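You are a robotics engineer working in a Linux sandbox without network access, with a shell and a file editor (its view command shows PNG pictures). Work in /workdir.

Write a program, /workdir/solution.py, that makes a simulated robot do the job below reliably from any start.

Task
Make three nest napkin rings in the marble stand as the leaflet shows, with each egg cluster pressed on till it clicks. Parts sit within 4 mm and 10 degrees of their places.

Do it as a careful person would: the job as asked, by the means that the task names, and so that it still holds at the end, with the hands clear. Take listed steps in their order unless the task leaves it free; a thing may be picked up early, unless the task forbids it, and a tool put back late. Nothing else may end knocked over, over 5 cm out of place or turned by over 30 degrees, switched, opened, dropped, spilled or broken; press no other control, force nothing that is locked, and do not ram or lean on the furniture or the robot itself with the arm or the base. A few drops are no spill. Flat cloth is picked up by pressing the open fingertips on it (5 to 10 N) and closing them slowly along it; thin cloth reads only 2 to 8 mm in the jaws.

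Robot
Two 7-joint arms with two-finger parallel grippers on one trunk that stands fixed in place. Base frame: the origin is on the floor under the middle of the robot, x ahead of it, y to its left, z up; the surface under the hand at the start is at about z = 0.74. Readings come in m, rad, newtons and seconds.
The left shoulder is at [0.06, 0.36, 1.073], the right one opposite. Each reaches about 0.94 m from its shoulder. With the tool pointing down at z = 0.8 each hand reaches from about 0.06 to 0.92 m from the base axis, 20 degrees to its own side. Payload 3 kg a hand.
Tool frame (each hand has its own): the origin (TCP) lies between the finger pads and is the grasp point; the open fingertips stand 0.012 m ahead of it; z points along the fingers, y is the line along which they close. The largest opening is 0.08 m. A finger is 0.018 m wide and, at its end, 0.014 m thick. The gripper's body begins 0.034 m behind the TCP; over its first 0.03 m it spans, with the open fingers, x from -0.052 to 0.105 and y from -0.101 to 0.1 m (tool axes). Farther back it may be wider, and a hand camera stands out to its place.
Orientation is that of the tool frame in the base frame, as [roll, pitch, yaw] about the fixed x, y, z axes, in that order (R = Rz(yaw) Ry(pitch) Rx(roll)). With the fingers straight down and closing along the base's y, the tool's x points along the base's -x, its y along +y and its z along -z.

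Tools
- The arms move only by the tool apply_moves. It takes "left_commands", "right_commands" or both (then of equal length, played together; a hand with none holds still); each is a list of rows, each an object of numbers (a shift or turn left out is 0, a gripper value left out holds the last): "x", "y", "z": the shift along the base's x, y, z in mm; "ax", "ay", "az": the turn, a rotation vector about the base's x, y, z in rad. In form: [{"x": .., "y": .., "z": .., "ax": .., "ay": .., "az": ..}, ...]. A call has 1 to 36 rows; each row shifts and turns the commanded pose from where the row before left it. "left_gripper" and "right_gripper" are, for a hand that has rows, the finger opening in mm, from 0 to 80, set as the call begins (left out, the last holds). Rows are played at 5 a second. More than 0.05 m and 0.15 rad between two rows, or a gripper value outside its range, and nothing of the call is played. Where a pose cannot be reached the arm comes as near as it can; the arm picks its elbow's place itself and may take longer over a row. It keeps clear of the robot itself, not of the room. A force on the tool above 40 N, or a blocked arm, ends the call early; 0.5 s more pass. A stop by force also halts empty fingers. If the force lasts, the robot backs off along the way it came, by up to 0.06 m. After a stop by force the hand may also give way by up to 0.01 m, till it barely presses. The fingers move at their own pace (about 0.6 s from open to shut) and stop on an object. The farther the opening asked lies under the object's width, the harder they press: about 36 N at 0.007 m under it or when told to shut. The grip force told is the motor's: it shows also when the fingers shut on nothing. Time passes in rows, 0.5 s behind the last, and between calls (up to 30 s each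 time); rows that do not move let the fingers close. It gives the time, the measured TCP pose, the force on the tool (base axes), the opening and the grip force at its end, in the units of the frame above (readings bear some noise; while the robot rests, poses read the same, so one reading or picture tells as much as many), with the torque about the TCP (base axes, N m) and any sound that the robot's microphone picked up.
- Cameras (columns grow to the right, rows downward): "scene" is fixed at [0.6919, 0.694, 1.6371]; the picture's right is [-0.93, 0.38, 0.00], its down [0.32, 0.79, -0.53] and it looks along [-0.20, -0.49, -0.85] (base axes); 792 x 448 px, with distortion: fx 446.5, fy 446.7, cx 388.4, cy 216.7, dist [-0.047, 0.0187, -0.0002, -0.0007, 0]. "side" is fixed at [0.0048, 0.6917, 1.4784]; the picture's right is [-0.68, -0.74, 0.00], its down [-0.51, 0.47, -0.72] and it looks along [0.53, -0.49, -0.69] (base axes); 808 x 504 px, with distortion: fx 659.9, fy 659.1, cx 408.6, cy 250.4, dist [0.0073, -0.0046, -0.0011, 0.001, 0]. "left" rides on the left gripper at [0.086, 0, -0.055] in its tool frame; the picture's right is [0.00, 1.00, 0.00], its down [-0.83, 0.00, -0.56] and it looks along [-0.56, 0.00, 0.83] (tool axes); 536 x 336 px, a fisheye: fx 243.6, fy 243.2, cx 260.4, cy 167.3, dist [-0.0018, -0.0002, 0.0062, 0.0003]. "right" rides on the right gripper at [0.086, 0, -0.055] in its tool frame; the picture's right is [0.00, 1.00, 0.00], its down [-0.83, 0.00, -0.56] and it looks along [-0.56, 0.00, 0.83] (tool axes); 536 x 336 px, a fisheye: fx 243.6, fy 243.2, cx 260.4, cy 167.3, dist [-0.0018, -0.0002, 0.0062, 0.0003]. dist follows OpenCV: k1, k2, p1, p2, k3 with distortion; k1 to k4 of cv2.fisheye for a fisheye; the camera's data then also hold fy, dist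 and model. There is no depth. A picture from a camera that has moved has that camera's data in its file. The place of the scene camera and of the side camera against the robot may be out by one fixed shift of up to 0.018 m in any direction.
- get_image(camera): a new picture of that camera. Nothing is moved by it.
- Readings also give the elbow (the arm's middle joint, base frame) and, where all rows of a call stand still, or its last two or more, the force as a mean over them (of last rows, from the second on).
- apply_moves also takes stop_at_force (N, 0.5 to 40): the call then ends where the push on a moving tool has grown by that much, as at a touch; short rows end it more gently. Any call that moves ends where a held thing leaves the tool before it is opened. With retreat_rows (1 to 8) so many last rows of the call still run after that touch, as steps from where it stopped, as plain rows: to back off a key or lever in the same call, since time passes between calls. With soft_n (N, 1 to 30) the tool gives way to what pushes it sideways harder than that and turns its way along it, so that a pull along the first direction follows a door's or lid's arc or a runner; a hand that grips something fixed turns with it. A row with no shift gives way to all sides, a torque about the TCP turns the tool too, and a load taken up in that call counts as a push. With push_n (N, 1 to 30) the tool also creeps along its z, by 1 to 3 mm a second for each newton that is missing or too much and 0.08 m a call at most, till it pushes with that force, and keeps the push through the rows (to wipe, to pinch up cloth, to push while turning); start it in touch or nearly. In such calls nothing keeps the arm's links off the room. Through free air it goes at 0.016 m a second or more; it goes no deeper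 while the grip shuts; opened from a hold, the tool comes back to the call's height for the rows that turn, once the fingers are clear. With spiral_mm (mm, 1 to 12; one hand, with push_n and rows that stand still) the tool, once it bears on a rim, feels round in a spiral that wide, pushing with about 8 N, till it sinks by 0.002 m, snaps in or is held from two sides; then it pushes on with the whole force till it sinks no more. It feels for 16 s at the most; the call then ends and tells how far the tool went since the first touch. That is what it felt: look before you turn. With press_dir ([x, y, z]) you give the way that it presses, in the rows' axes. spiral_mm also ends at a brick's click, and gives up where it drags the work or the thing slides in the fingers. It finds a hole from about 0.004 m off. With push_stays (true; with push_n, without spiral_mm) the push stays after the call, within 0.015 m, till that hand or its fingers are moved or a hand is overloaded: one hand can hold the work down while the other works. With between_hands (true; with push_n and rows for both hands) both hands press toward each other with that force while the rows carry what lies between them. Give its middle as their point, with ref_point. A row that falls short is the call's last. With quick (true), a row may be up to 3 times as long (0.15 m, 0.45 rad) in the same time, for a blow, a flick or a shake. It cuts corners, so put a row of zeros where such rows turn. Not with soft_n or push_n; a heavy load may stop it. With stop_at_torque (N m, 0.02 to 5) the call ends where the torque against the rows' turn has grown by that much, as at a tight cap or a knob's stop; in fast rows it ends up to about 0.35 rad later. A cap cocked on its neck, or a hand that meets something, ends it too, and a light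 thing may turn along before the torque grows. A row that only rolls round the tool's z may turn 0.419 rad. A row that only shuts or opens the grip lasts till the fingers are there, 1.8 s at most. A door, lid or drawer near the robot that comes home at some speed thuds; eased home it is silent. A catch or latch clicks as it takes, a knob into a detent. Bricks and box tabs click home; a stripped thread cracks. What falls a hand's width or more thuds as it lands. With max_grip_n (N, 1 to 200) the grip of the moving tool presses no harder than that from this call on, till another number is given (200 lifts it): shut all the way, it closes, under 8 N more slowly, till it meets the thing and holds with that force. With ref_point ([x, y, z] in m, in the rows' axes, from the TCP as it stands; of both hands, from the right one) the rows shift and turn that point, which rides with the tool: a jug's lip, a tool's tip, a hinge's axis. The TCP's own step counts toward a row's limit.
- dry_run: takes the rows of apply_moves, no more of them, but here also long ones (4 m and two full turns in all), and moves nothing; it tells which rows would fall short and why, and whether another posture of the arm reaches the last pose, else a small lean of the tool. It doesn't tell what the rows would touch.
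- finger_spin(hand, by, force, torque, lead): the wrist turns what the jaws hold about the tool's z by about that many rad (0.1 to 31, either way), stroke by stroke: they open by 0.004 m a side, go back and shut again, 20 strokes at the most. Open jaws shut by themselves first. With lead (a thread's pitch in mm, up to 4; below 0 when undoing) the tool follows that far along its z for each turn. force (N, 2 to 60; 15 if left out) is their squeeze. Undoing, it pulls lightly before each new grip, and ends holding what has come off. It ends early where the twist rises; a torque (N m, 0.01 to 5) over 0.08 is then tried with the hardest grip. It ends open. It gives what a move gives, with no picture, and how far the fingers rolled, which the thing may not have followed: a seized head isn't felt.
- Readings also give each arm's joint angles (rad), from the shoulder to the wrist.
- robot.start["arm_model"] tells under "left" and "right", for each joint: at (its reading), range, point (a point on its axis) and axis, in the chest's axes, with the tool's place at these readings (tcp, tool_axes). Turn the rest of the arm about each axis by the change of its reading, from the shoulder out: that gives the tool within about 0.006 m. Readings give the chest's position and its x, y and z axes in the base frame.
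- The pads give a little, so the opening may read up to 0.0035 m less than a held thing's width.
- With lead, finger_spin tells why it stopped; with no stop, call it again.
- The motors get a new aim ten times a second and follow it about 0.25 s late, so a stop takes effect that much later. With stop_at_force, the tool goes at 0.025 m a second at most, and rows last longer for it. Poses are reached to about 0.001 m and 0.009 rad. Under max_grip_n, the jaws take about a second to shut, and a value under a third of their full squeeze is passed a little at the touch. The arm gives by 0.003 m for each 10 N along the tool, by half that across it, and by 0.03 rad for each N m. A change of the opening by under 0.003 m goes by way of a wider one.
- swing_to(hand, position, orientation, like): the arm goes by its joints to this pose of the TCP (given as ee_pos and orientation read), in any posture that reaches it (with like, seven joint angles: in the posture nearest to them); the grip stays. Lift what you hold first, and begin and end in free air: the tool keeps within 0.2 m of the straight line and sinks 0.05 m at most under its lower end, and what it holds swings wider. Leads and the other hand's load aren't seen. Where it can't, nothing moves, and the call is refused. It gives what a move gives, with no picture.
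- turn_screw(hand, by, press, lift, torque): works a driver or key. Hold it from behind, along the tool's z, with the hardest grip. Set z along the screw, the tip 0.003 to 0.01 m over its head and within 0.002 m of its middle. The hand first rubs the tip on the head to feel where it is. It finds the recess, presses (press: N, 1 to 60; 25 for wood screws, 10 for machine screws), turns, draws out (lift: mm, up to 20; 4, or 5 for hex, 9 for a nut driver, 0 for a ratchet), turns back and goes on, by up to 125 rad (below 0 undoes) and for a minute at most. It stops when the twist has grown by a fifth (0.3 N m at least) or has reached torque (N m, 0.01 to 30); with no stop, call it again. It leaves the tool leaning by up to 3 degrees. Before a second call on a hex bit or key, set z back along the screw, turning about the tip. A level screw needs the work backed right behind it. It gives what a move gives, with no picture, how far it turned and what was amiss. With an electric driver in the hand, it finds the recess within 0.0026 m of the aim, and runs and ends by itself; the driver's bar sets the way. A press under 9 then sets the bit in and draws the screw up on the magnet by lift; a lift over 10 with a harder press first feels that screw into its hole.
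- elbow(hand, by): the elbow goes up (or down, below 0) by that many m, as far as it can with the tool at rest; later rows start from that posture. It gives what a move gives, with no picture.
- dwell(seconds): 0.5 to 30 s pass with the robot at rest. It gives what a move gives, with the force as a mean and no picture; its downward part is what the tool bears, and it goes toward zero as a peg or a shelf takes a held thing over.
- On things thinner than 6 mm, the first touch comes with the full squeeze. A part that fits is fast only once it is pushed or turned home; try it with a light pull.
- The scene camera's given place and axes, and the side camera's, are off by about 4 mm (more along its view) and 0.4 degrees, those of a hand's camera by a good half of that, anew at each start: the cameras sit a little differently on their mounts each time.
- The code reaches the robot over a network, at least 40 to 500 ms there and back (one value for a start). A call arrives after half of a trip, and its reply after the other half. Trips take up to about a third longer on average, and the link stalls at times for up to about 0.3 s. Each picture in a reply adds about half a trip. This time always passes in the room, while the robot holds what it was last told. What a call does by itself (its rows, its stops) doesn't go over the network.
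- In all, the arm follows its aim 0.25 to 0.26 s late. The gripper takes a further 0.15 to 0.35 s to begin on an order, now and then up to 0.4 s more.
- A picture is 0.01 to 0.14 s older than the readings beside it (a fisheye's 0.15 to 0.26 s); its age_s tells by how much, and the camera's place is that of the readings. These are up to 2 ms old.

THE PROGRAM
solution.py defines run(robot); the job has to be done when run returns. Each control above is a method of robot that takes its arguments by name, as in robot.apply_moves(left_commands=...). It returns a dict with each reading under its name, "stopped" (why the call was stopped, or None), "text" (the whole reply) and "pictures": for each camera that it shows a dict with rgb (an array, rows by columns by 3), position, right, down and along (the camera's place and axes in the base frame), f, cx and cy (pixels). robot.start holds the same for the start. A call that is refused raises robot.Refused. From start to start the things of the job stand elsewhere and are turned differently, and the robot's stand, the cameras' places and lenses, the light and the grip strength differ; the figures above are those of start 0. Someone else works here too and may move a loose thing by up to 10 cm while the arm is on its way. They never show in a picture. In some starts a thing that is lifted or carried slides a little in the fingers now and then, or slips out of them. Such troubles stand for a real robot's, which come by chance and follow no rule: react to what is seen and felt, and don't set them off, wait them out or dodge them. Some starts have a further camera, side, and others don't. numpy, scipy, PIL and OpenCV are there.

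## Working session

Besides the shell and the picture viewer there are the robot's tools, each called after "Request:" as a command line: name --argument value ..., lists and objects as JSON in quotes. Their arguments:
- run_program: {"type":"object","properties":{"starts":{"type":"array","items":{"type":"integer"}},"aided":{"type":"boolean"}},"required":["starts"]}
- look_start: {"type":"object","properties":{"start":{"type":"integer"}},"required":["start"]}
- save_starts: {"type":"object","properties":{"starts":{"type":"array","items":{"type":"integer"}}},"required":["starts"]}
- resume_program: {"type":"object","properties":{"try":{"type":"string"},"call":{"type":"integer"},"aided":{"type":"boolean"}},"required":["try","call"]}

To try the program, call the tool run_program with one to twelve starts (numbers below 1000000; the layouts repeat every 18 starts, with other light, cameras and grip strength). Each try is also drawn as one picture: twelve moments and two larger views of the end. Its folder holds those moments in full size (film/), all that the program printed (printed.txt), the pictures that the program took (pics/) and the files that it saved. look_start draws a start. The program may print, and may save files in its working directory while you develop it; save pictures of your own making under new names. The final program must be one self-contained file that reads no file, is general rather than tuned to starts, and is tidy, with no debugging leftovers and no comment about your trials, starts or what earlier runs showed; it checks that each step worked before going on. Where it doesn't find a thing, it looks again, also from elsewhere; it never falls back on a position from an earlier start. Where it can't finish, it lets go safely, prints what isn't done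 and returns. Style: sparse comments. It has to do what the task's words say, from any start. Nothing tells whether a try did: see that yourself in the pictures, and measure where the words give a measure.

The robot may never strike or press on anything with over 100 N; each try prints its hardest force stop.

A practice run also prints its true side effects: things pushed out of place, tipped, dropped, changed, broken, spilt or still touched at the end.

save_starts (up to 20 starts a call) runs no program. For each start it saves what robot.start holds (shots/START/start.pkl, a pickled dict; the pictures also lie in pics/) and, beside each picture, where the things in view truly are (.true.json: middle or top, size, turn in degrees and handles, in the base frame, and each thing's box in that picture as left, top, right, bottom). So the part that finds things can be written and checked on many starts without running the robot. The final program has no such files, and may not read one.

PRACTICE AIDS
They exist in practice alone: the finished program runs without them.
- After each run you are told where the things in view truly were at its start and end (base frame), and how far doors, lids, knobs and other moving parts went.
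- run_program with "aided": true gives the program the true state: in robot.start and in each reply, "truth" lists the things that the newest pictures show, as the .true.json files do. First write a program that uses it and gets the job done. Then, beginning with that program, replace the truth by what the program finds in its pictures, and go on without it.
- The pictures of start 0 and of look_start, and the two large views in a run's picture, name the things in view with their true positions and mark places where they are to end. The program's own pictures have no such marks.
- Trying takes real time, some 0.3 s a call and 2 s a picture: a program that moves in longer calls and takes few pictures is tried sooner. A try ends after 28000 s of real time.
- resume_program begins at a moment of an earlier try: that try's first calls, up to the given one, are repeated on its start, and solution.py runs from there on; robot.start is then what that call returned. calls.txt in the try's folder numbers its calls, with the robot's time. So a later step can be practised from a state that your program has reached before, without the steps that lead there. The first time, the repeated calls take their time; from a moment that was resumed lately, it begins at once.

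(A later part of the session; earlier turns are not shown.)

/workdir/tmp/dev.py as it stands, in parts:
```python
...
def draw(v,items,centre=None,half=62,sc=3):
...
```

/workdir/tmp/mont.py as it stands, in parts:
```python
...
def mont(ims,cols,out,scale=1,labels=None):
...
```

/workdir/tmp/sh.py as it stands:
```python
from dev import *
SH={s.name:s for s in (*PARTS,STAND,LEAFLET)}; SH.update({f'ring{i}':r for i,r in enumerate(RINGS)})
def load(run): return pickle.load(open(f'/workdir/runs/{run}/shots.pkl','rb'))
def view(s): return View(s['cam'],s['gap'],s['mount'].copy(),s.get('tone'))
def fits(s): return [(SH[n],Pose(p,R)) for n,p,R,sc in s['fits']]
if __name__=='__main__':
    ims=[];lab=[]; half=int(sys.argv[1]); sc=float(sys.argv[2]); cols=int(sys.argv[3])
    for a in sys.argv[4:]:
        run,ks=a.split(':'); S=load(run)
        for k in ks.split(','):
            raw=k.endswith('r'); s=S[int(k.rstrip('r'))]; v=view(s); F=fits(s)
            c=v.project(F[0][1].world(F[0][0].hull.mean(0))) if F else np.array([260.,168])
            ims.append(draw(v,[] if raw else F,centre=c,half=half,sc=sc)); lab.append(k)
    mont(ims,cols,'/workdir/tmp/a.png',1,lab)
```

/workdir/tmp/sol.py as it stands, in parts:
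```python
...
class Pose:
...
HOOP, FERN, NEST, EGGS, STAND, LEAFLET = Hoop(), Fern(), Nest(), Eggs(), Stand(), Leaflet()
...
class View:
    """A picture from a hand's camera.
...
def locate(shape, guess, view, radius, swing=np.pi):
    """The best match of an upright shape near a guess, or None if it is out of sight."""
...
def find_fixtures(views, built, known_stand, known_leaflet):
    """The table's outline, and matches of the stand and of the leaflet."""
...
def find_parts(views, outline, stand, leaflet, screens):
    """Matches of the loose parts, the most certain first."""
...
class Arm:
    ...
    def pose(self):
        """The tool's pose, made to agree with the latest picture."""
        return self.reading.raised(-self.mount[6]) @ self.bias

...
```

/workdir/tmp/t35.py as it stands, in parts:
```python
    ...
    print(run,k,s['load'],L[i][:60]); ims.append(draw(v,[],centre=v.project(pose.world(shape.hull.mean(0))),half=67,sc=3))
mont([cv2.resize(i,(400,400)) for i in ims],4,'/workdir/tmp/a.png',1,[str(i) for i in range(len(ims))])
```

Request:
run_program --starts '[56,60,70,72,73,74]' --aided true

```text
start 56: the program ran to its end; ended at 1681 s after 717 calls; force stops 0; side effects: none; picture: runs/028_start56/film.png
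truly, at the start (base frame, m): marble stand middle [0.578, 0.223, 0.751], turned 104.0 degrees; steel hoop middle [0.604, 0.552, 0.773], turned 67.0 degrees; fern sprig middle [0.444, 0.241, 0.744], turned -71.0 degrees; twig nest middle [0.522, -0.025, 0.747], turned -99.0 degrees; steel hoop middle [0.539, 0.421, 0.773], turned -116.0 degrees; fern sprig middle [0.718, 0.461, 0.744], turned -99.0 degrees; twig nest middle [0.469, -0.18, 0.747], turned 42.0 degrees; steel hoop middle [0.743, 0.252, 0.773], turned -98.0 degrees; fern sprig middle [0.355, 0.358, 0.744], turned 165.0 degrees; twig nest middle [0.738, 0.157, 0.747], turned -29.0 degrees; egg cluster middle [0.464, 0.124, 0.753], turned -58.0 degrees; egg cluster middle [0.634, 0.008, 0.753], turned 56.0 degrees; egg cluster middle [0.69, 0.282, 0.753], turned -172.0 degrees; bud vase middle [0.97, -0.31, 0.815], turned -70.0 degrees
truly, at the end (base frame, m): marble stand middle [0.578, 0.223, 0.751], turned 104.0 degrees; steel hoop middle [0.553, 0.321, 0.784], turned 104.0 degrees; fern sprig middle [0.577, 0.223, 0.803], turned -75.0 degrees; twig nest middle [0.553, 0.321, 0.814], turned -54.0 degrees; steel hoop middle [0.602, 0.128, 0.784], turned -76.0 degrees; fern sprig middle [0.552, 0.321, 0.803], turned -76.0 degrees; twig nest middle [0.577, 0.223, 0.814], turned 87.0 degrees; steel hoop middle [0.577, 0.223, 0.784], turned -76.0 degrees; fern sprig middle [0.602, 0.128, 0.803], turned 105.0 degrees; twig nest middle [0.602, 0.128, 0.815], turned -52.0 degrees; egg cluster middle [0.602, 0.126, 0.825], turned -76.0 degrees; egg cluster middle [0.578, 0.221, 0.825], turned -75.0 degrees; egg cluster middle [0.553, 0.319, 0.825], turned -75.0 degrees
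exam hoop 0.05 t44 43
exam hoop 0.11 t87 60
exam hoop 0.24 t67 74
exam hoop 0.24 t119 88
exam hoop 0.26 t112 104
exam hoop 0.23 t121 122
exam hoop 0.22 t104 139
exam hoop 0.24 t56 153
exam hoop 0.33 t120 168
exam hoop 0.26 t82 182
exam hoop 0.33 t119 197
put down 235
INJ hoop d27 h72 247
exam hoop 0.57 t0 280
exam hoop 0.73 t91 296
exam egg  0.66 t1 311
put down 357
a stray hoop has been put down anew
exam hoop 0.64 t0 403
INJ nest d19 h90 557
exam nest 0.55 t1 590
tw -1; tw 9; tw 1; tw 0; calls 717 pics 169 clock 1681.3 cpu 304

start 60: the program ran to its end; ended at 4011 s after 1718 calls; force stops 0; side effects: none; picture: runs/028_start60/film.png
truly, at the start (base frame, m): marble stand middle [0.624, 0.121, 0.751], turned -87.0 degrees; steel hoop middle [0.479, 0.416, 0.773], turned 147.0 degrees; fern sprig middle [0.396, 0.257, 0.744], turned -73.0 degrees; twig nest middle [0.603, -0.133, 0.747], turned -90.0 degrees; steel hoop middle [0.545, 0.341, 0.773], turned -172.0 degrees; fern sprig middle [0.642, 0.398, 0.744], turned 101.0 degrees; twig nest middle [0.508, 0.058, 0.747], turned -4.0 degrees; steel hoop middle [0.727, 0.005, 0.773], turned -106.0 degrees; fern sprig middle [0.508, 0.178, 0.744], turned -172.0 degrees; twig nest middle [0.597, -0.283, 0.747], turned -125.0 degrees; egg cluster middle [0.743, -0.243, 0.753], turned -14.0 degrees; egg cluster middle [0.675, -0.116, 0.753], turned -180.0 degrees; egg cluster middle [0.503, -0.253, 0.753], turned 99.0 degrees
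truly, at the end (base frame, m): marble stand middle [0.624, 0.121, 0.751], turned -87.0 degrees; steel hoop middle [0.618, 0.219, 0.784], turned 93.0 degrees; fern sprig middle [0.625, 0.119, 0.803], turned -86.0 degrees; twig nest middle [0.619, 0.219, 0.814], turned -56.0 degrees; steel hoop middle [0.625, 0.119, 0.784], turned 93.0 degrees; fern sprig middle [0.619, 0.22, 0.803], turned 93.0 degrees; twig nest middle [0.625, 0.119, 0.814], turned -61.0 degrees; steel hoop middle [0.629, 0.021, 0.784], turned -87.0 degrees; fern sprig middle [0.629, 0.021, 0.803], turned -88.0 degrees; twig nest middle [0.629, 0.021, 0.814], turned -14.0 degrees; egg cluster middle [0.625, 0.117, 0.825], turned -87.0 degrees; egg cluster middle [0.777, 0.281, 0.751], turned 112.0 degrees; egg cluster middle [0.619, 0.217, 0.825], turned -87.0 degrees
INJ nest d11 h92 222
exam nest 0.50 t35 256
tw -1; tw 1; tw -22; tw -4; put down 434
a stray nest has been put down anew
exam nest 0.52 t1 470
tw -1; tw 0; tw -10; tw -1; INJ egg cluster d30 h96 567
exam egg  0.18 t115 602
exam egg  0.13 t91 618
exam egg  0.13 t8 633
exam egg  0.14 t61 648
exam egg  0.16 t86 662
exam egg  0.17 t86 679
exam egg  0.15 t90 696
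exam egg  0.11 t91 711
exam egg  0.12 t90 725
exam egg  0.13 t29 742
tw -1; tw 1; tw -2; the egg cluster is no longer where it was
exam egg  0.20 t117 819
exam egg  0.19 t91 834
exam egg  0.15 t89 848
exam egg  0.17 t91 863
exam egg  0.14 t116 879
exam egg  0.14 t93 893
exam egg  0.09 t88 907
exam egg  0.14 t60 921
exam egg  0.17 t91 938
exam egg  0.12 t90 952
tw -1; tw 2; tw -2; the egg cluster is no longer where it was
exam egg  0.20 t116 1001
exam egg  0.13 t93 1016
exam egg  0.17 t67 1030
exam egg  0.16 t91 1045
exam egg  0.11 t57 1061
exam egg  0.11 t117 1075
exam egg  0.08 t88 1089
exam egg  0.14 t60 1103
exam egg  0.17 t86 1119
exam egg  0.13 t30 1133
tw -1; tw 2; tw -2; the egg cluster is no longer where it was
exam egg  0.18 t117 1184
exam egg  0.20 t161 1199
exam egg  0.17 t92 1213
exam egg  0.17 t81 1228
exam egg  0.18 t92 1243
exam egg  0.12 t114 1258
exam egg  0.13 t93 1272
exam egg  0.10 t89 1286
exam egg  0.15 t60 1300
exam egg  0.15 t28 1316
exam egg  0.15 t120 1333
tw -1; tw 1; tw -3; the egg cluster is no longer where it was
exam egg  0.19 t116 1387
exam egg  0.14 t91 1402
exam egg  0.16 t68 1416
exam egg  0.15 t120 1430
exam egg  0.12 t116 1444
exam egg  0.12 t62 1459
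exam egg  0.08 t89 1473
exam egg  0.13 t59 1489
exam egg  0.16 t58 1505
exam egg  0.13 t84 1519
tw -1; tw 1; tw -2; the egg cluster is no longer where it was
exam egg  0.20 t116 1566
exam egg  0.16 t91 1581
exam egg  0.17 t127 1595
exam egg  0.18 t145 1609
exam egg  0.12 t90 1624
exam egg  0.15 t61 1639
exam egg  0.09 t91 1653
exam egg  0.13 t60 1669
exam egg  0.18 t86 1685
exam egg  0.11 t24 1700
tw -1; tw 1; tw -2; the egg cluster is no longer where it was
Not done: ring 3 lacks its egg cluster.
calls 1718 pics 462 clock 4010.4 cpu 533

start 70: the program ran to its end; ended at 1576 s after 691 calls; force stops 0; side effects: none; picture: runs/028_start70/film.png
truly, at the start (base frame, m): marble stand middle [0.498, 0.13, 0.751], turned 0.0 degrees; steel hoop middle [0.725, 0.594, 0.773], turned -83.0 degrees; fern sprig middle [0.69, 0.441, 0.744], turned -104.0 degrees; twig nest middle [0.375, -0.047, 0.747], turned 167.0 degrees; steel hoop middle [0.586, 0.398, 0.773], turned 41.0 degrees; fern sprig middle [0.527, 0.614, 0.744], turned -161.0 degrees; twig nest middle [0.707, -0.03, 0.747], turned 152.0 degrees; steel hoop middle [0.713, 0.37, 0.773], turned -23.0 degrees; fern sprig middle [0.545, 0.284, 0.744], turned 61.0 degrees; twig nest middle [0.69, 0.215, 0.747], turned 8.0 degrees; egg cluster middle [0.499, 0.025, 0.753], turned 38.0 degrees; egg cluster middle [0.634, -0.062, 0.753], turned -104.0 degrees; egg cluster middle [0.656, -0.169, 0.753], turned -3.0 degrees
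truly, at the end (base frame, m): marble stand middle [0.498, 0.13, 0.751], turned 0.0 degrees; steel hoop middle [0.598, 0.131, 0.784], turned 0.0 degrees; fern sprig middle [0.5, 0.131, 0.803], turned -179.0 degrees; twig nest middle [0.5, 0.131, 0.814], turned -162.0 degrees; steel hoop middle [0.5, 0.131, 0.784], turned -180.0 degrees; fern sprig middle [0.598, 0.131, 0.803], turned -180.0 degrees; twig nest middle [0.598, 0.132, 0.814], turned -177.0 degrees; steel hoop middle [0.398, 0.129, 0.784], turned 0.0 degrees; fern sprig middle [0.399, 0.129, 0.803], turned 0.0 degrees; twig nest middle [0.398, 0.129, 0.814], turned 35.0 degrees; egg cluster middle [0.6, 0.131, 0.825], turned 0.0 degrees; egg cluster middle [0.4, 0.129, 0.825], turned 0.0 degrees; egg cluster middle [0.502, 0.131, 0.825], turned 0.0 degrees
INJ hoop d58 h91 70
exam hoop 0.13 t120 109
exam hoop 0.13 t88 135
exam hoop 0.27 t106 151
exam hoop 0.15 t169 163
exam hoop 0.11 t58 175
exam hoop 0.72 t65 195
put down 288
a stray hoop has been put down anew
exam hoop 0.52 t0 337
exam egg  0.15 t93 353
exam egg  0.22 t74 371
exam egg  0.67 t1 391
INJ fern d88 h89 469
exam fern 0.69 t1 504
tw -1; calls 691 pics 138 clock 1575.7 cpu 196

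start 72: the program ran to its end; ended at 1546 s after 779 calls; force stops 0; side effects: none; picture: runs/028_start72/film.png
truly, at the start (base frame, m): marble stand middle [0.423, 0.309, 0.751], turned -20.0 degrees; steel hoop middle [0.395, 0.51, 0.773], turned 62.0 degrees; fern sprig middle [0.52, 0.528, 0.744], turned -172.0 degrees; twig nest middle [0.586, -0.046, 0.747], turned 136.0 degrees; steel hoop middle [0.58, 0.541, 0.773], turned 88.0 degrees; fern sprig middle [0.663, 0.3, 0.744], turned 143.0 degrees; twig nest middle [0.737, -0.125, 0.747], turned 158.0 degrees; steel hoop middle [0.641, 0.519, 0.773], turned 144.0 degrees; fern sprig middle [0.725, 0.41, 0.744], turned 49.0 degrees; twig nest middle [0.533, 0.185, 0.747], turned -91.0 degrees; egg cluster middle [0.676, 0.204, 0.753], turned -158.0 degrees; egg cluster middle [0.647, 0.111, 0.753], turned -12.0 degrees; egg cluster middle [0.736, 0.133, 0.753], turned 28.0 degrees; leaflet middle [0.912, 0.248, 0.873], turned -87.0 degrees
truly, at the end (base frame, m): marble stand middle [0.423, 0.309, 0.751], turned -20.0 degrees; steel hoop middle [0.423, 0.308, 0.784], turned -20.0 degrees; fern sprig middle [0.423, 0.308, 0.803], turned 161.0 degrees; twig nest middle [0.329, 0.341, 0.814], turned 177.0 degrees; steel hoop middle [0.516, 0.276, 0.784], turned 161.0 degrees; fern sprig middle [0.516, 0.276, 0.803], turned 161.0 degrees; twig nest middle [0.516, 0.276, 0.814], turned -163.0 degrees; steel hoop middle [0.329, 0.342, 0.784], turned 161.0 degrees; fern sprig middle [0.329, 0.342, 0.803], turned -19.0 degrees; twig nest middle [0.423, 0.308, 0.814], turned -49.0 degrees; egg cluster middle [0.518, 0.275, 0.825], turned -19.0 degrees; egg cluster middle [0.331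, 0.341, 0.825], turned -19.0 degrees; egg cluster middle [0.425, 0.307, 0.825], turned -19.0 degrees
the hoop slipped out of the fingers
exam hoop 0.58 t0 91
put down 154
tw 11; tw 2; INJ nest d66 h90 278
exam nest 0.55 t3 322
tw 0; tw 2; tw 2; the nest slipped out of the fingers
exam nest 0.56 t2 432
tw -0; tw 1; tw 2; put down 492
a stray nest has been put down anew
exam nest 0.61 t0 543
tw -0; tw 1; tw 2; INJ egg cluster d27 h96 633
exam egg  0.66 t91 663
tw 0; tw 1; tw 1; put down 703
a stray egg cluster has been put down anew
exam egg  0.69 t0 741
tw -0; tw 1; tw 1; calls 779 pics 155 clock 1546.1 cpu 155

start 73: the program ran to its end; ended at 1804 s after 1732 calls; force stops 0; side effects: none; picture: runs/028_start73/film.png
truly, at the start (base frame, m): marble stand middle [0.707, 0.064, 0.751], turned -101.0 degrees; steel hoop middle [0.815, 0.051, 0.773], turned 48.0 degrees; fern sprig middle [0.825, 0.354, 0.744], turned 123.0 degrees; twig nest middle [0.592, 0.061, 0.747], turned -6.0 degrees; steel hoop middle [0.583, 0.185, 0.773], turned -83.0 degrees; fern sprig middle [0.805, 0.466, 0.744], turned 98.0 degrees; twig nest middle [0.67, -0.262, 0.747], turned -127.0 degrees; steel hoop middle [0.572, 0.391, 0.773], turned 65.0 degrees; fern sprig middle [0.641, 0.47, 0.744], turned -100.0 degrees; twig nest middle [0.594, -0.053, 0.747], turned -52.0 degrees; egg cluster middle [0.805, -0.12, 0.753], turned -64.0 degrees; egg cluster middle [0.814, -0.028, 0.753], turned -59.0 degrees; egg cluster middle [0.515, 0.007, 0.753], turned 121.0 degrees; leaflet middle [0.962, 0.049, 0.873], turned -89.0 degrees
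truly, at the end (base frame, m): marble stand middle [0.707, 0.064, 0.751], turned -101.0 degrees; steel hoop middle [0.687, -0.035, 0.784], turned 79.0 degrees; fern sprig middle [0.688, -0.035, 0.803], turned 79.0 degrees; twig nest middle [0.727, 0.162, 0.814], turned -17.0 degrees; steel hoop middle [0.727, 0.162, 0.784], turned -101.0 degrees; fern sprig middle [0.706, 0.064, 0.803], turned 81.0 degrees; twig nest middle [0.707, 0.063, 0.814], turned -124.0 degrees; steel hoop middle [0.707, 0.064, 0.784], turned 79.0 degrees; fern sprig middle [0.727, 0.162, 0.803], turned -100.0 degrees; twig nest middle [0.687, -0.035, 0.814], turned -123.0 degrees; egg cluster middle [0.707, 0.062, 0.825], turned -102.0 degrees; egg cluster middle [0.769, -0.029, 0.753], turned -74.0 degrees; egg cluster middle [0.727, 0.16, 0.825], turned -101.0 degrees
put down 84
INJ nest d13 h94 214
exam nest 0.56 t90 247
tw 1; tw -0; the left hand didn't get to where it was sent
exam nest 0.50 t90 531
tw 1; tw -1; the left hand didn't get to where it was sent
exam nest 0.50 t90 868
tw 1; tw -1; the left hand didn't get to where it was sent
exam nest 0.51 t89 1154
tw 1; tw -1; put down 1416
a stray nest has been put down anew
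exam nest 0.64 t1 1455
tw 1; tw 20; tw 2; tw -0; INJ egg cluster d72 h99 1569
exam egg  0.66 t2 1605
tw 2; tw 2; tw -0; no egg cluster was found that a hand can take
tw 1; tw 3; tw -1; no egg cluster was found that a hand can take
tw 2; tw 3; tw -0; no egg cluster was found that a hand can take
tw 2; tw 2; tw -1; no egg cluster was found that a hand can take
tw 1; tw 3; tw -1; no egg cluster was found that a hand can take
tw 2; tw 2; tw -0; no egg cluster was found that a hand can take
Not done: ring 3 lacks its egg cluster.
calls 1732 pics 192 clock 1803.5 cpu 324

start 74: the program ran to its end; ended at 4331 s after 1929 calls; force stops 0; side effects: none; picture: runs/028_start74/film.png
truly, at the start (base frame, m): marble stand middle [0.578, 0.223, 0.751], turned 104.0 degrees; steel hoop middle [0.604, 0.552, 0.773], turned 67.0 degrees; fern sprig middle [0.444, 0.241, 0.744], turned -71.0 degrees; twig nest middle [0.522, -0.025, 0.747], turned -99.0 degrees; steel hoop middle [0.539, 0.421, 0.773], turned -116.0 degrees; fern sprig middle [0.718, 0.461, 0.744], turned -99.0 degrees; twig nest middle [0.469, -0.18, 0.747], turned 42.0 degrees; steel hoop middle [0.743, 0.252, 0.773], turned -98.0 degrees; fern sprig middle [0.355, 0.358, 0.744], turned 165.0 degrees; twig nest middle [0.738, 0.157, 0.747], turned -29.0 degrees; egg cluster middle [0.464, 0.124, 0.753], turned -58.0 degrees; egg cluster middle [0.634, 0.008, 0.753], turned 56.0 degrees; egg cluster middle [0.69, 0.282, 0.753], turned -172.0 degrees; leaflet middle [0.893, 0.234, 0.873], turned -90.0 degrees
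truly, at the end (base frame, m): marble stand middle [0.578, 0.223, 0.751], turned 104.0 degrees; steel hoop middle [0.578, 0.222, 0.784], turned 104.0 degrees; fern sprig middle [0.554, 0.32, 0.803], turned -76.0 degrees; twig nest middle [0.554, 0.319, 0.814], turned -54.0 degrees; steel hoop middle [0.554, 0.319, 0.784], turned -76.0 degrees; fern sprig middle [0.577, 0.222, 0.803], turned -73.0 degrees; twig nest middle [0.602, 0.127, 0.814], turned 86.0 degrees; steel hoop middle [0.603, 0.127, 0.784], turned -76.0 degrees; fern sprig middle [0.603, 0.127, 0.803], turned 105.0 degrees; twig nest middle [0.577, 0.222, 0.814], turned -73.0 degrees; egg cluster middle [0.578, 0.221, 0.825], turned -76.0 degrees; egg cluster middle [0.754, 0.189, 0.754], turned 11.0 degrees; egg cluster middle [0.554, 0.317, 0.825], turned -76.0 degrees
en put down anew
exam fern 0.67 t1 245
INJ egg cluster d22 h96 414
exam egg  0.20 t61 458
exam egg  0.15 t131 474
exam egg  0.17 t62 489
exam egg  0.23 t133 502
exam egg  0.24 t87 517
exam egg  0.11 t95 531
exam egg  0.17 t61 545
exam egg  0.13 t87 559
exam egg  0.17 t118 574
exam egg  0.08 t105 588
exam egg  0.15 t57 604
exam egg  0.14 t60 618
exam egg  0.12 t59 635
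tw -0; tw 3; tw -0; the fingers didn't get hold of the egg cluster
exam egg  0.21 t58 717
exam egg  0.19 t82 733
exam egg  0.08 t13 747
exam egg  0.12 t57 761
exam egg  0.11 t88 775
exam egg  0.15 t118 790
exam egg  0.16 t87 804
exam egg  0.16 t61 819
exam egg  0.16 t118 834
exam egg  0.18 t60 850
exam egg  0.12 t61 868
tw -1; tw 2; tw 0; no egg cluster was found that a hand can take
exam egg  0.23 t79 921
exam egg  0.10 t96 936
exam egg  0.11 t87 950
exam egg  0.12 t86 964
exam egg  0.17 t117 979
exam egg  0.17 t117 994
exam egg  0.14 t61 1010
exam egg  0.16 t118 1026
exam egg  0.19 t62 1042
exam egg  0.14 t159 1061
tw -1; tw 2; tw 0; no egg cluster was found that a hand can take
exam egg  0.21 t80 1123
exam egg  0.09 t105 1138
exam egg  0.15 t125 1152
exam egg  0.11 t87 1166
exam egg  0.13 t118 1181
exam egg  0.15 t82 1195
exam egg  0.14 t60 1210
exam egg  0.16 t118 1225
exam egg  0.18 t60 1243
exam egg  0.12 t62 1260
tw -1; tw 2; tw -0; no egg cluster was found that a hand can take
exam egg  0.20 t62 1309
exam egg  0.20 t81 1325
exam egg  0.13 t122 1339
exam egg  0.13 t88 1353
exam egg  0.12 t119 1367
exam egg  0.16 t118 1382
exam egg  0.14 t60 1397
exam egg  0.13 t60 1413
exam egg  0.17 t118 1429
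exam egg  0.16 t58 1446
exam egg  0.12 t61 1465
tw -0; tw 2; tw 1; no egg cluster was found that a hand can take
exam egg  0.21 t62 1519
exam egg  0.16 t59 1534
exam egg  0.10 t130 1548
exam egg  0.13 t178 1562
exam egg  0.13 t125 1576
exam egg  0.14 t90 1590
exam egg  0.17 t96 1604
exam egg  0.16 t61 1618
exam egg  0.15 t118 1633
exam egg  0.17 t61 1647
exam egg  0.12 t85 1665
tw -1; tw 2; tw -0; no egg cluster was found that a hand can take
exam egg  0.21 t56 1726
exam egg  0.22 t121 1740
exam egg  0.19 t61 1754
exam egg  0.18 t15 1770
exam egg  0.12 t98 1784
exam egg  0.14 t111 1799
exam egg  0.11 t86 1814
exam egg  0.16 t118 1829
exam egg  0.15 t56 1844
exam egg  0.14 t61 1860
exam egg  0.16 t118 1875
exam egg  0.15 t60 1889
exam egg  0.14 t60 1906
tw -1; tw 3; tw -0; no egg cluster was found that a hand can take
Not done: ring 3 lacks its egg cluster.
calls 1929 pics 587 clock 4330.5 cpu 673
```

```bash
cd /workdir; F='^\[[0-9]* [0-9]*s\]     [lr] '; grep -v "$F" runs/028_start56/log.txt | head -24 | cut -c1-170;  grep "TUMBLED\|INJ\|SETBACK" runs/028_start56/log.txt | head -20; for n in 60 74; do echo; echo == $n; awk '/INJECT egg/{f=1} f' runs/028_start$n/log.txt | grep -v "$F" | grep -v "look \|TWIST\|fit ring\|^      0\.\|manages" | head -42 | cut -c1-170; done
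```

```text
[3 4s] look 0 right [ 679.2 -171.6  219.6] yaw -0.0 tilt 0.1 bias [1.  0.  0.4] [-0.   0.1 -0. ]
[5 7s] look 1 right [ 421.  -170.9  221.1] yaw -0.0 tilt 0.1 bias [0.7 0.1 0.6] [ 0.   0.2 -0. ]
[8 14s] look 2 left [420.8 129.6 218.9] yaw -0.0 tilt 0.1 bias [-0.6  0.1  0. ] [-0.   0.1  0. ]
[10 18s] look 3 left [644.  129.9 219.3] yaw -0.0 tilt 0.1 bias [-0.4 -0.3  0.1] [-0.   0.1  0. ]
[12 22s] look 4 left [644.8 429.1 219.9] yaw -0.0 tilt 0.1 bias [-0.6 -0.4  0.2] [-0.   0.2  0. ]
[14 25s] look 5 left [420.1 430.3 219.8] yaw -0.0 tilt 0.0 bias [-0.4  0.1 -0. ] [0.1 0.1 0.1]
[16 30s] site stand [577.6 223.1   0. ] yaw -75.7 tilt 0.0 leaflet [798.3 234.9   0. ] yaw -0.2 tilt 0.0 
      nest [515.8 -30.4   0. ] yaw 0.0 tilt 0.0 True 
      fern [354.5 358.7   0. ] yaw 165.3 tilt 0.0 True 
      nest [735.4 157.3   0. ] yaw 0.0 tilt 0.0 True 
      fern [443.  240.9   0. ] yaw 110.0 tilt 0.0 True 
      nest [ 463.  -181.9    0. ] yaw 0.0 tilt 0.0 True 
      egg cluster [631.5   8.6   0. ] yaw 56.7 tilt 0.0 True 
      fern [716.4 460.4   0. ] yaw 80.8 tilt 0.0 True 
      hoop [603.6 550.7   0. ] yaw 67.2 tilt 0.0 True 
      hoop [740.7 250.4   0. ] yaw -98.3 tilt 0.0 True 
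      egg cluster [690.3 284.3   0. ] yaw -172.0 tilt 0.0 True 
      egg cluster [534.1 413.    0. ] yaw 156.0 tilt 0.0 True 
      egg cluster [458.4 120.5   0. ] yaw -58.4 tilt 0.0 False
[19 44s] look 6 left [680.5 240.6 114.4] yaw 60.2 tilt 0.3 bias [-0.3 -0.  -0.1] [-0.1  0.1  0.1]
[21 47s] look 7 left [681.6 239.5 134.3] yaw 30.0 tilt 14.8 bias [-0.5 -0.4  0.5] [-0.1  0.1 -0. ]
[23 50s] look 8 left [680.3 239.8 100.7] yaw -0.1 tilt 0.3 bias [-0.3 -0.4  0.4] [-0.   0.1 -0. ]
[26 55s] look 9 left [679.6 240.2 125.6] yaw -29.9 tilt 20.1 bias [-0.3 -0.  -0.1] [0.1 0.1 0. ]
[28 58s] look 10 left [680.  239.6 115.4] yaw -59.8 tilt 0.0 bias [-0.5 -0.1  0. ] [0.2 0.  0. ]
[43 90s] TUMBLED hoop [468. 120.  10.] 
[60 136s] TUMBLED hoop [284.  56.  10.] 
[74 175s] TUMBLED hoop [553. 320.   0.] 
[88 217s] TUMBLED hoop [577.6 223.1   0. ] 
[104 260s] TUMBLED hoop [602.3 126.2   0. ] 
[122 311s] TUMBLED hoop [485.1 302.7   0. ] 
[139 360s] TUMBLED hoop [509.8 205.8   0. ] 
[153 402s] TUMBLED hoop [534.5 108.9   0. ] 
[168 445s] TUMBLED hoop [620.8 337.3   0. ] 
[182 490s] TUMBLED hoop [645.5 240.4   0. ] 
[197 533s] TUMBLED hoop [670.2 143.5   0. ] 
[247 665s] INJECT hoop [554.2 212.6  71.8] 27
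[247 665s] SETBACK INJ hoop d27 h72 247
[280 740s] TUMBLED hoop [538.6 421.2   0. ] 
[296 800s] TUMBLED hoop [600.2 227.2   0. ] 
[311 850s] TUMBLED egg cluster [458.4 120.    0. ] 
[357 905s] SETBACK a stray hoop has been put down anew
[403 995s] TUMBLED hoop [397.6  49.8   0. ] 
[557 1318s] INJECT nest [591.2 219.8  89.9] 18.662977774981766
[557 1318s] SETBACK INJ nest d19 h90 557

== 60
[567 1005s] INJECT egg cluster [641.4 105.9  96.4] 29.797302731030445
[567 1005s] SETBACK INJ egg cluster d30 h96 567
[587 1047s] site stand [624.4 119.6   0. ] yaw -86.7 tilt 0.0 leaflet [805.2  79.4   0. ] yaw 0.3 tilt 0.0 
      egg cluster [775.  278.6   0. ] yaw 151.7 tilt 0.0 False 
      egg cluster [ 741.8 -243.4    0. ] yaw -11.1 tilt 0.0 True
[602 1084s] TUMBLED egg cluster [775.  278.6   0. ] 
[618 1123s] TUMBLED egg cluster [625.4 120.4   0. ] 
[633 1160s] TUMBLED egg cluster [694.3 123.6   0. ] 
[648 1197s] TUMBLED egg cluster [554.5 115.5   0. ] 
[662 1233s] TUMBLED egg cluster [618.6 219.4   0. ] 
[679 1280s] TUMBLED egg cluster [630.2  19.7   0. ] 
[696 1322s] TUMBLED egg cluster [688.5 223.5   0. ] 
[711 1359s] TUMBLED egg cluster [548.7 215.3   0. ] 
[725 1395s] TUMBLED egg cluster [700.1  23.8   0. ] 
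[742 1443s] TUMBLED egg cluster [560.3  15.7   0. ] 
[757 1486s] fit egg cluster [ 741.7 -243.6    0. ] yaw -13.7 tilt 0.0 off [ 0.2  0.1 -0. ] rot [ 0.  -0.   2.6] score 0.59 e 0.59 c 0.99 n 100
[760 1490s] fit egg cluster [ 741.4 -243.3    0. ] yaw -13.5 tilt 0.0 off [-0.2  0.3 -0. ] rot [ 0.  -0.  -0.1] score 0.63 e 0.63 c 0.99 n 102
[760 1490s] APPROACH True egg cluster [ 741.4 -243.3    0. ] yaw -13.5 tilt 0.0 right  [ 743.7 -243.9   22.5] yaw 76.5 tilt 0.0
[764 1501s] GRIP egg cluster [ 741.4 -243.3    0. ] yaw -13.5 tilt 0.0 right width 27.5 cost 0.0 rest [0. 0. 0.] yaw 0.0 tilt 0.0 tool [ 743.7 -243.9   22.5] yaw 76.5 til
[766 1509s] fit egg cluster [624.6 120.2 102.6] yaw -86.3 tilt 0.4 off [ 0.3  0.1 -0.1] rot [ 0.   0.7 -0.1] score 0.67 e 0.67 c 1.00 n 81
[770 1518s] LOWER egg cluster True [ 1.  -0.1 -0.4]
[776 1536s] fit egg cluster [777.7 280.    0. ] yaw 133.0 tilt 0.0 off [-2.7  1.4  0.6] rot [ 3.9 -0.1 18.3] score 0.37 e 0.37 c 0.94 n 98
[776 1536s] APPROACH False egg cluster [777.7 280.    0. ] yaw 133.0 tilt 0.0 left  [775.6 278.3  24.1] yaw -17.0 tilt 12.0
[778 1539s] fit egg cluster [775.2 279.7   0. ] yaw 116.2 tilt 0.0 off [ 2.3 -1.1 -0.5] rot [ 3.5 -0.  16.4] score 0.40 e 0.40 c 0.96 n 98
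[781 1543s] fit egg cluster [779.1 281.2   0. ] yaw 9.8 tilt 0.0 off [-2.4  3.5  0.5] rot [ 21.9  -0.3 104.1] score 0.26 e 0.27 c 0.68 n 101
[781 1543s] SETBACK the egg cluster is no longer where it was
[805 1593s] site stand [624.4 119.6   0. ] yaw -86.7 tilt 0.0 leaflet [806.2  81.3   0. ] yaw 0.1 tilt 0.0 
      egg cluster [774.1 277.9   0. ] yaw 148.9 tilt 0.0 False 
      hoop [845.7 710.6   0. ] yaw 92.0 tilt 0.0 False
[819 1628s] TUMBLED egg cluster [774.1 277.9   0. ] 
[834 1665s] TUMBLED egg cluster [688.6 223.4   0. ] 
[848 1701s] TUMBLED egg cluster [618.7 219.4   0. ] 
[863 1738s] TUMBLED egg cluster [694.3 123.6   0. ] 
[879 1777s] TUMBLED egg cluster [624.4 119.6   0. ] 
[893 1813s] TUMBLED egg cluster [548.8 215.5   0. ] 
[907 1849s] TUMBLED egg cluster [699.9  23.7   0. ] 
[921 1884s] TUMBLED egg cluster [554.5 115.6   0. ] 
[938 1932s] TUMBLED egg cluster [630.1  19.8   0. ] 
[952 1969s] TUMBLED egg cluster [560.2  15.8   0. ] 
[969 2024s] fit egg cluster [780.4 275.8   0. ] yaw -74.7 tilt 0.0 off [5.9 2.  2.4] rot [  51.6    0.2 -126.2] score 0.22 e 0.22 c 0.70 n 105
[969 2024s] SETBACK the egg cluster is no longer where it was
[988 2072s] site stand [624.  119.3   0. ] yaw -86.6 tilt 0.0 leaflet [807.   83.5   0. ] yaw 0.1 tilt 0.0 

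== 74
[414 779s] INJECT egg cluster [593.6 216.3  96. ] 22.361864977302094
[414 779s] SETBACK INJ egg cluster d22 h96 414
[443 831s] site stand [577.5 221.7   0. ] yaw -75.6 tilt 0.0 leaflet [803.  235.1   0. ] yaw 0.3 tilt 0.0 
      egg cluster [464.8 126.8   0. ] yaw -58.4 tilt 0.0 True 
      egg cluster [752.9 182.8   0. ] yaw -106.2 tilt 0.0 False
[458 866s] TUMBLED egg cluster [752.9 182.8   0. ] 
[474 901s] TUMBLED egg cluster [579.  221.4   0. ] 
[489 935s] TUMBLED egg cluster [788. 216.  10.] 
[502 967s] TUMBLED egg cluster [788. 256.  10.] 
[517 1001s] TUMBLED egg cluster [788. 344.  10.] 
[531 1035s] TUMBLED egg cluster [645.3 239.1   0. ] 
[545 1068s] TUMBLED egg cluster [509.7 204.3   0. ] 
[559 1101s] TUMBLED egg cluster [602.4 124.8   0. ] 
[574 1135s] TUMBLED egg cluster [552.7 318.5   0. ] 
[588 1168s] TUMBLED egg cluster [670.2 142.3   0. ] 
[604 1203s] TUMBLED egg cluster [620.4 336.    0. ] 
[618 1236s] TUMBLED egg cluster [534.6 107.4   0. ] 
[635 1277s] TUMBLED egg cluster [484.9 301.1   0. ] 
[648 1318s] fit egg cluster [759.5 191.4   0. ] yaw -86.5 tilt 0.0 off [-3.9 10.1  0.1] rot [ -0.    0.1 -19.7] score 0.36 e 0.39 c 0.66 n 108
[648 1318s] APPROACH False egg cluster [759.5 191.4   0. ] yaw -86.5 tilt 0.0 left  [759.7 189.1  22.5] yaw 3.5 tilt 0.0
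[650 1321s] fit egg cluster [753.2 181.    0. ] yaw -101.8 tilt 0.0 off [  6.9 -10.    0. ] rot [ 0.   0.  15.3] score 0.33 e 0.33 c 0.84 n 102
[653 1324s] fit egg cluster [753.6 182.6   0. ] yaw -120.4 tilt 0.0 off [-0.   1.7  0. ] rot [-0.  -0.  18.6] score 0.33 e 0.33 c 0.78 n 97
[653 1324s] APPROACH False egg cluster [753.6 182.6   0. ] yaw -120.4 tilt 0.0 left  [752.4 180.6  22.5] yaw -30.4 tilt 0.0
[656 1330s] fit egg cluster [463.  125.3   0. ] yaw -57.9 tilt 0.0 off [ 2.3 -0.4 -0. ] rot [-0.   0.  -0.6] score 0.77 e 0.77 c 1.00 n 102
[659 1333s] fit egg cluster [462.9 125.5   0. ] yaw -57.9 tilt 0.0 off [-0.   0.2  0. ] rot [-0.  -0.   0.1] score 0.80 e 0.80 c 1.00 n 101
[659 1333s] APPROACH True egg cluster [462.9 125.5   0. ] yaw -57.9 tilt 0.0 left  [464.1 123.5  22.5] yaw 32.1 tilt 0.0
[663 1342s] GRIP egg cluster [462.9 125.5   0. ] yaw -57.9 tilt 0.0 left width 27.5 cost 0.0 rest [0. 0. 0.] yaw 0.0 tilt 0.0 tool [464.1 123.5  22.5] yaw 32.1 tilt 0.0
[666 1348s] fit egg cluster [578.2 222.8 103.6] yaw -74.9 tilt 0.0 off [-0.1 -0.2 -0.3] rot [ 0.   0.3 -0.5] score 0.75 e 0.75 c 1.00 n 80
[670 1356s] LOWER egg cluster True [ 0.  -0.4  0.3]
[674 1362s] fit egg cluster [753.2 184.9   0. ] yaw -136.3 tilt 0.0 off [1.5 1.8 0. ] rot [-0.  -0.1 15.9] score 0.37 e 0.37 c 0.77 n 100
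[674 1362s] APPROACH False egg cluster [753.2 184.9   0. ] yaw -136.3 tilt 0.0 left  [751.6 183.3  22.5] yaw -46.3 tilt 0.0
[677 1370s] fit egg cluster [758.5 186.6   0. ] yaw -144.8 tilt 0.0 off [ 5.1 -0.4  2.1] rot [-3.2 -0.   7.9] score 0.33 e 0.33 c 0.85 n 106
[680 1374s] fit egg cluster [758.6 186.6   0. ] yaw -153.2 tilt 0.0 off [ 0.1 -0.   0. ] rot [-3.1  0.   7.8] score 0.34 e 0.34 c 0.87 n 102
[680 1374s] APPROACH True egg cluster [758.6 186.6   0. ] yaw -153.2 tilt 0.0 left  [756.1 189.1  25. ] yaw 176.8 tilt 22.0
[684 1385s] SETBACK the fingers didn't get hold of the egg cluster
[704 1430s] site stand [577.8 222.6   0. ] yaw -75.5 tilt 0.0 leaflet [803.3 235.1   0. ] yaw 0.4 tilt 0.0 
      egg cluster [752.3 187.8   0. ] yaw 144.0 tilt 0.0 False
[717 1461s] TUMBLED egg cluster [752.3 187.8   0. ] 
[733 1497s] TUMBLED egg cluster [788.  52.  10.] 
[747 1531s] TUMBLED egg cluster [670.6 143.2   0. ] 
[761 1564s] TUMBLED egg cluster [645.6 240.    0. ] 
[775 1598s] TUMBLED egg cluster [602.8 125.7   0. ] 
```

```bash
cd /workdir/tmp && cat > t40.py <<'E'
from surv import *
run='028_start56'; S=load(run); k=5; V=[View(s['cam'],s['gap'],M0(),s['tone']) for s in S[k-5:k+1]]
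o,st,lf=find_fixtures(V,[0,0,0],None,None); ims=[]
for m in find_parts(V,o,st[0].pose,lf[0].pose,[]):
    if m.shape in(HOOP,EGGS): print(m.shape.name,m.pose.p,round(m.score,2),round(m.edge,2),round(m.colour,2),len(m.points),V.index(m.view)); ims.append(draw(m.view,[(m.shape,m.pose)],half=40,sc=4))
for shape in (HOOP,EGGS):
  for v in V:
    m=locate(shape,Pose([539,421,0]),v,22)
    if m: print(shape.name,V.index(v),m.pose.p,round(m.score,2),round(m.edge,2),round(m.colour,2),len(m.points))
mont(ims,3,'/workdir/tmp/a.png',1,[str(i) for i in range(len(ims))])
E
python t40.py
```

```text
egg cluster [631.51   8.62   0.  ] 0.61 0.61 1.0 99 3
hoop [603.6  550.72   0.  ] 0.58 0.58 0.89 151 4
hoop [536.45 421.64   0.  ] 0.56 0.56 0.72 163 5
hoop [740.7  250.39   0.  ] 0.54 0.54 0.77 162 3
egg cluster [690.33 284.33   0.  ] 0.5 0.5 1.0 98 4
egg cluster [458.41 120.45   0.  ] 0.45 0.45 0.98 98 1
hoop [874.14 -14.1    0.  ] 0.3 0.3 0.94 151 4
hoop 1 [540.47 410.61   0.  ] 0.19 0.39 0.26 31
hoop 2 [537.53 419.5    0.  ] 0.43 0.43 0.85 161
hoop 3 [538.5  420.11   0.  ] 0.66 0.66 0.75 80
hoop 4 [539.27 421.35   0.  ] 0.71 0.71 0.87 87
hoop 5 [536.37 421.47   0.  ] 0.56 0.56 0.72 163
egg cluster 1 [550.54 410.3    0.  ] 0.0 0.26 0.0 55
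egg cluster 2 [549.63 430.45   0.  ] 0.31 0.31 1.0 101
egg cluster 3 [540.69 418.92   0.  ] 0.37 0.37 1.0 93
egg cluster 4 [534.04 413.03   0.  ] 0.45 0.45 0.69 37
egg cluster 5 [530.5  421.31   0.  ] 0.23 0.23 0.7 96
```

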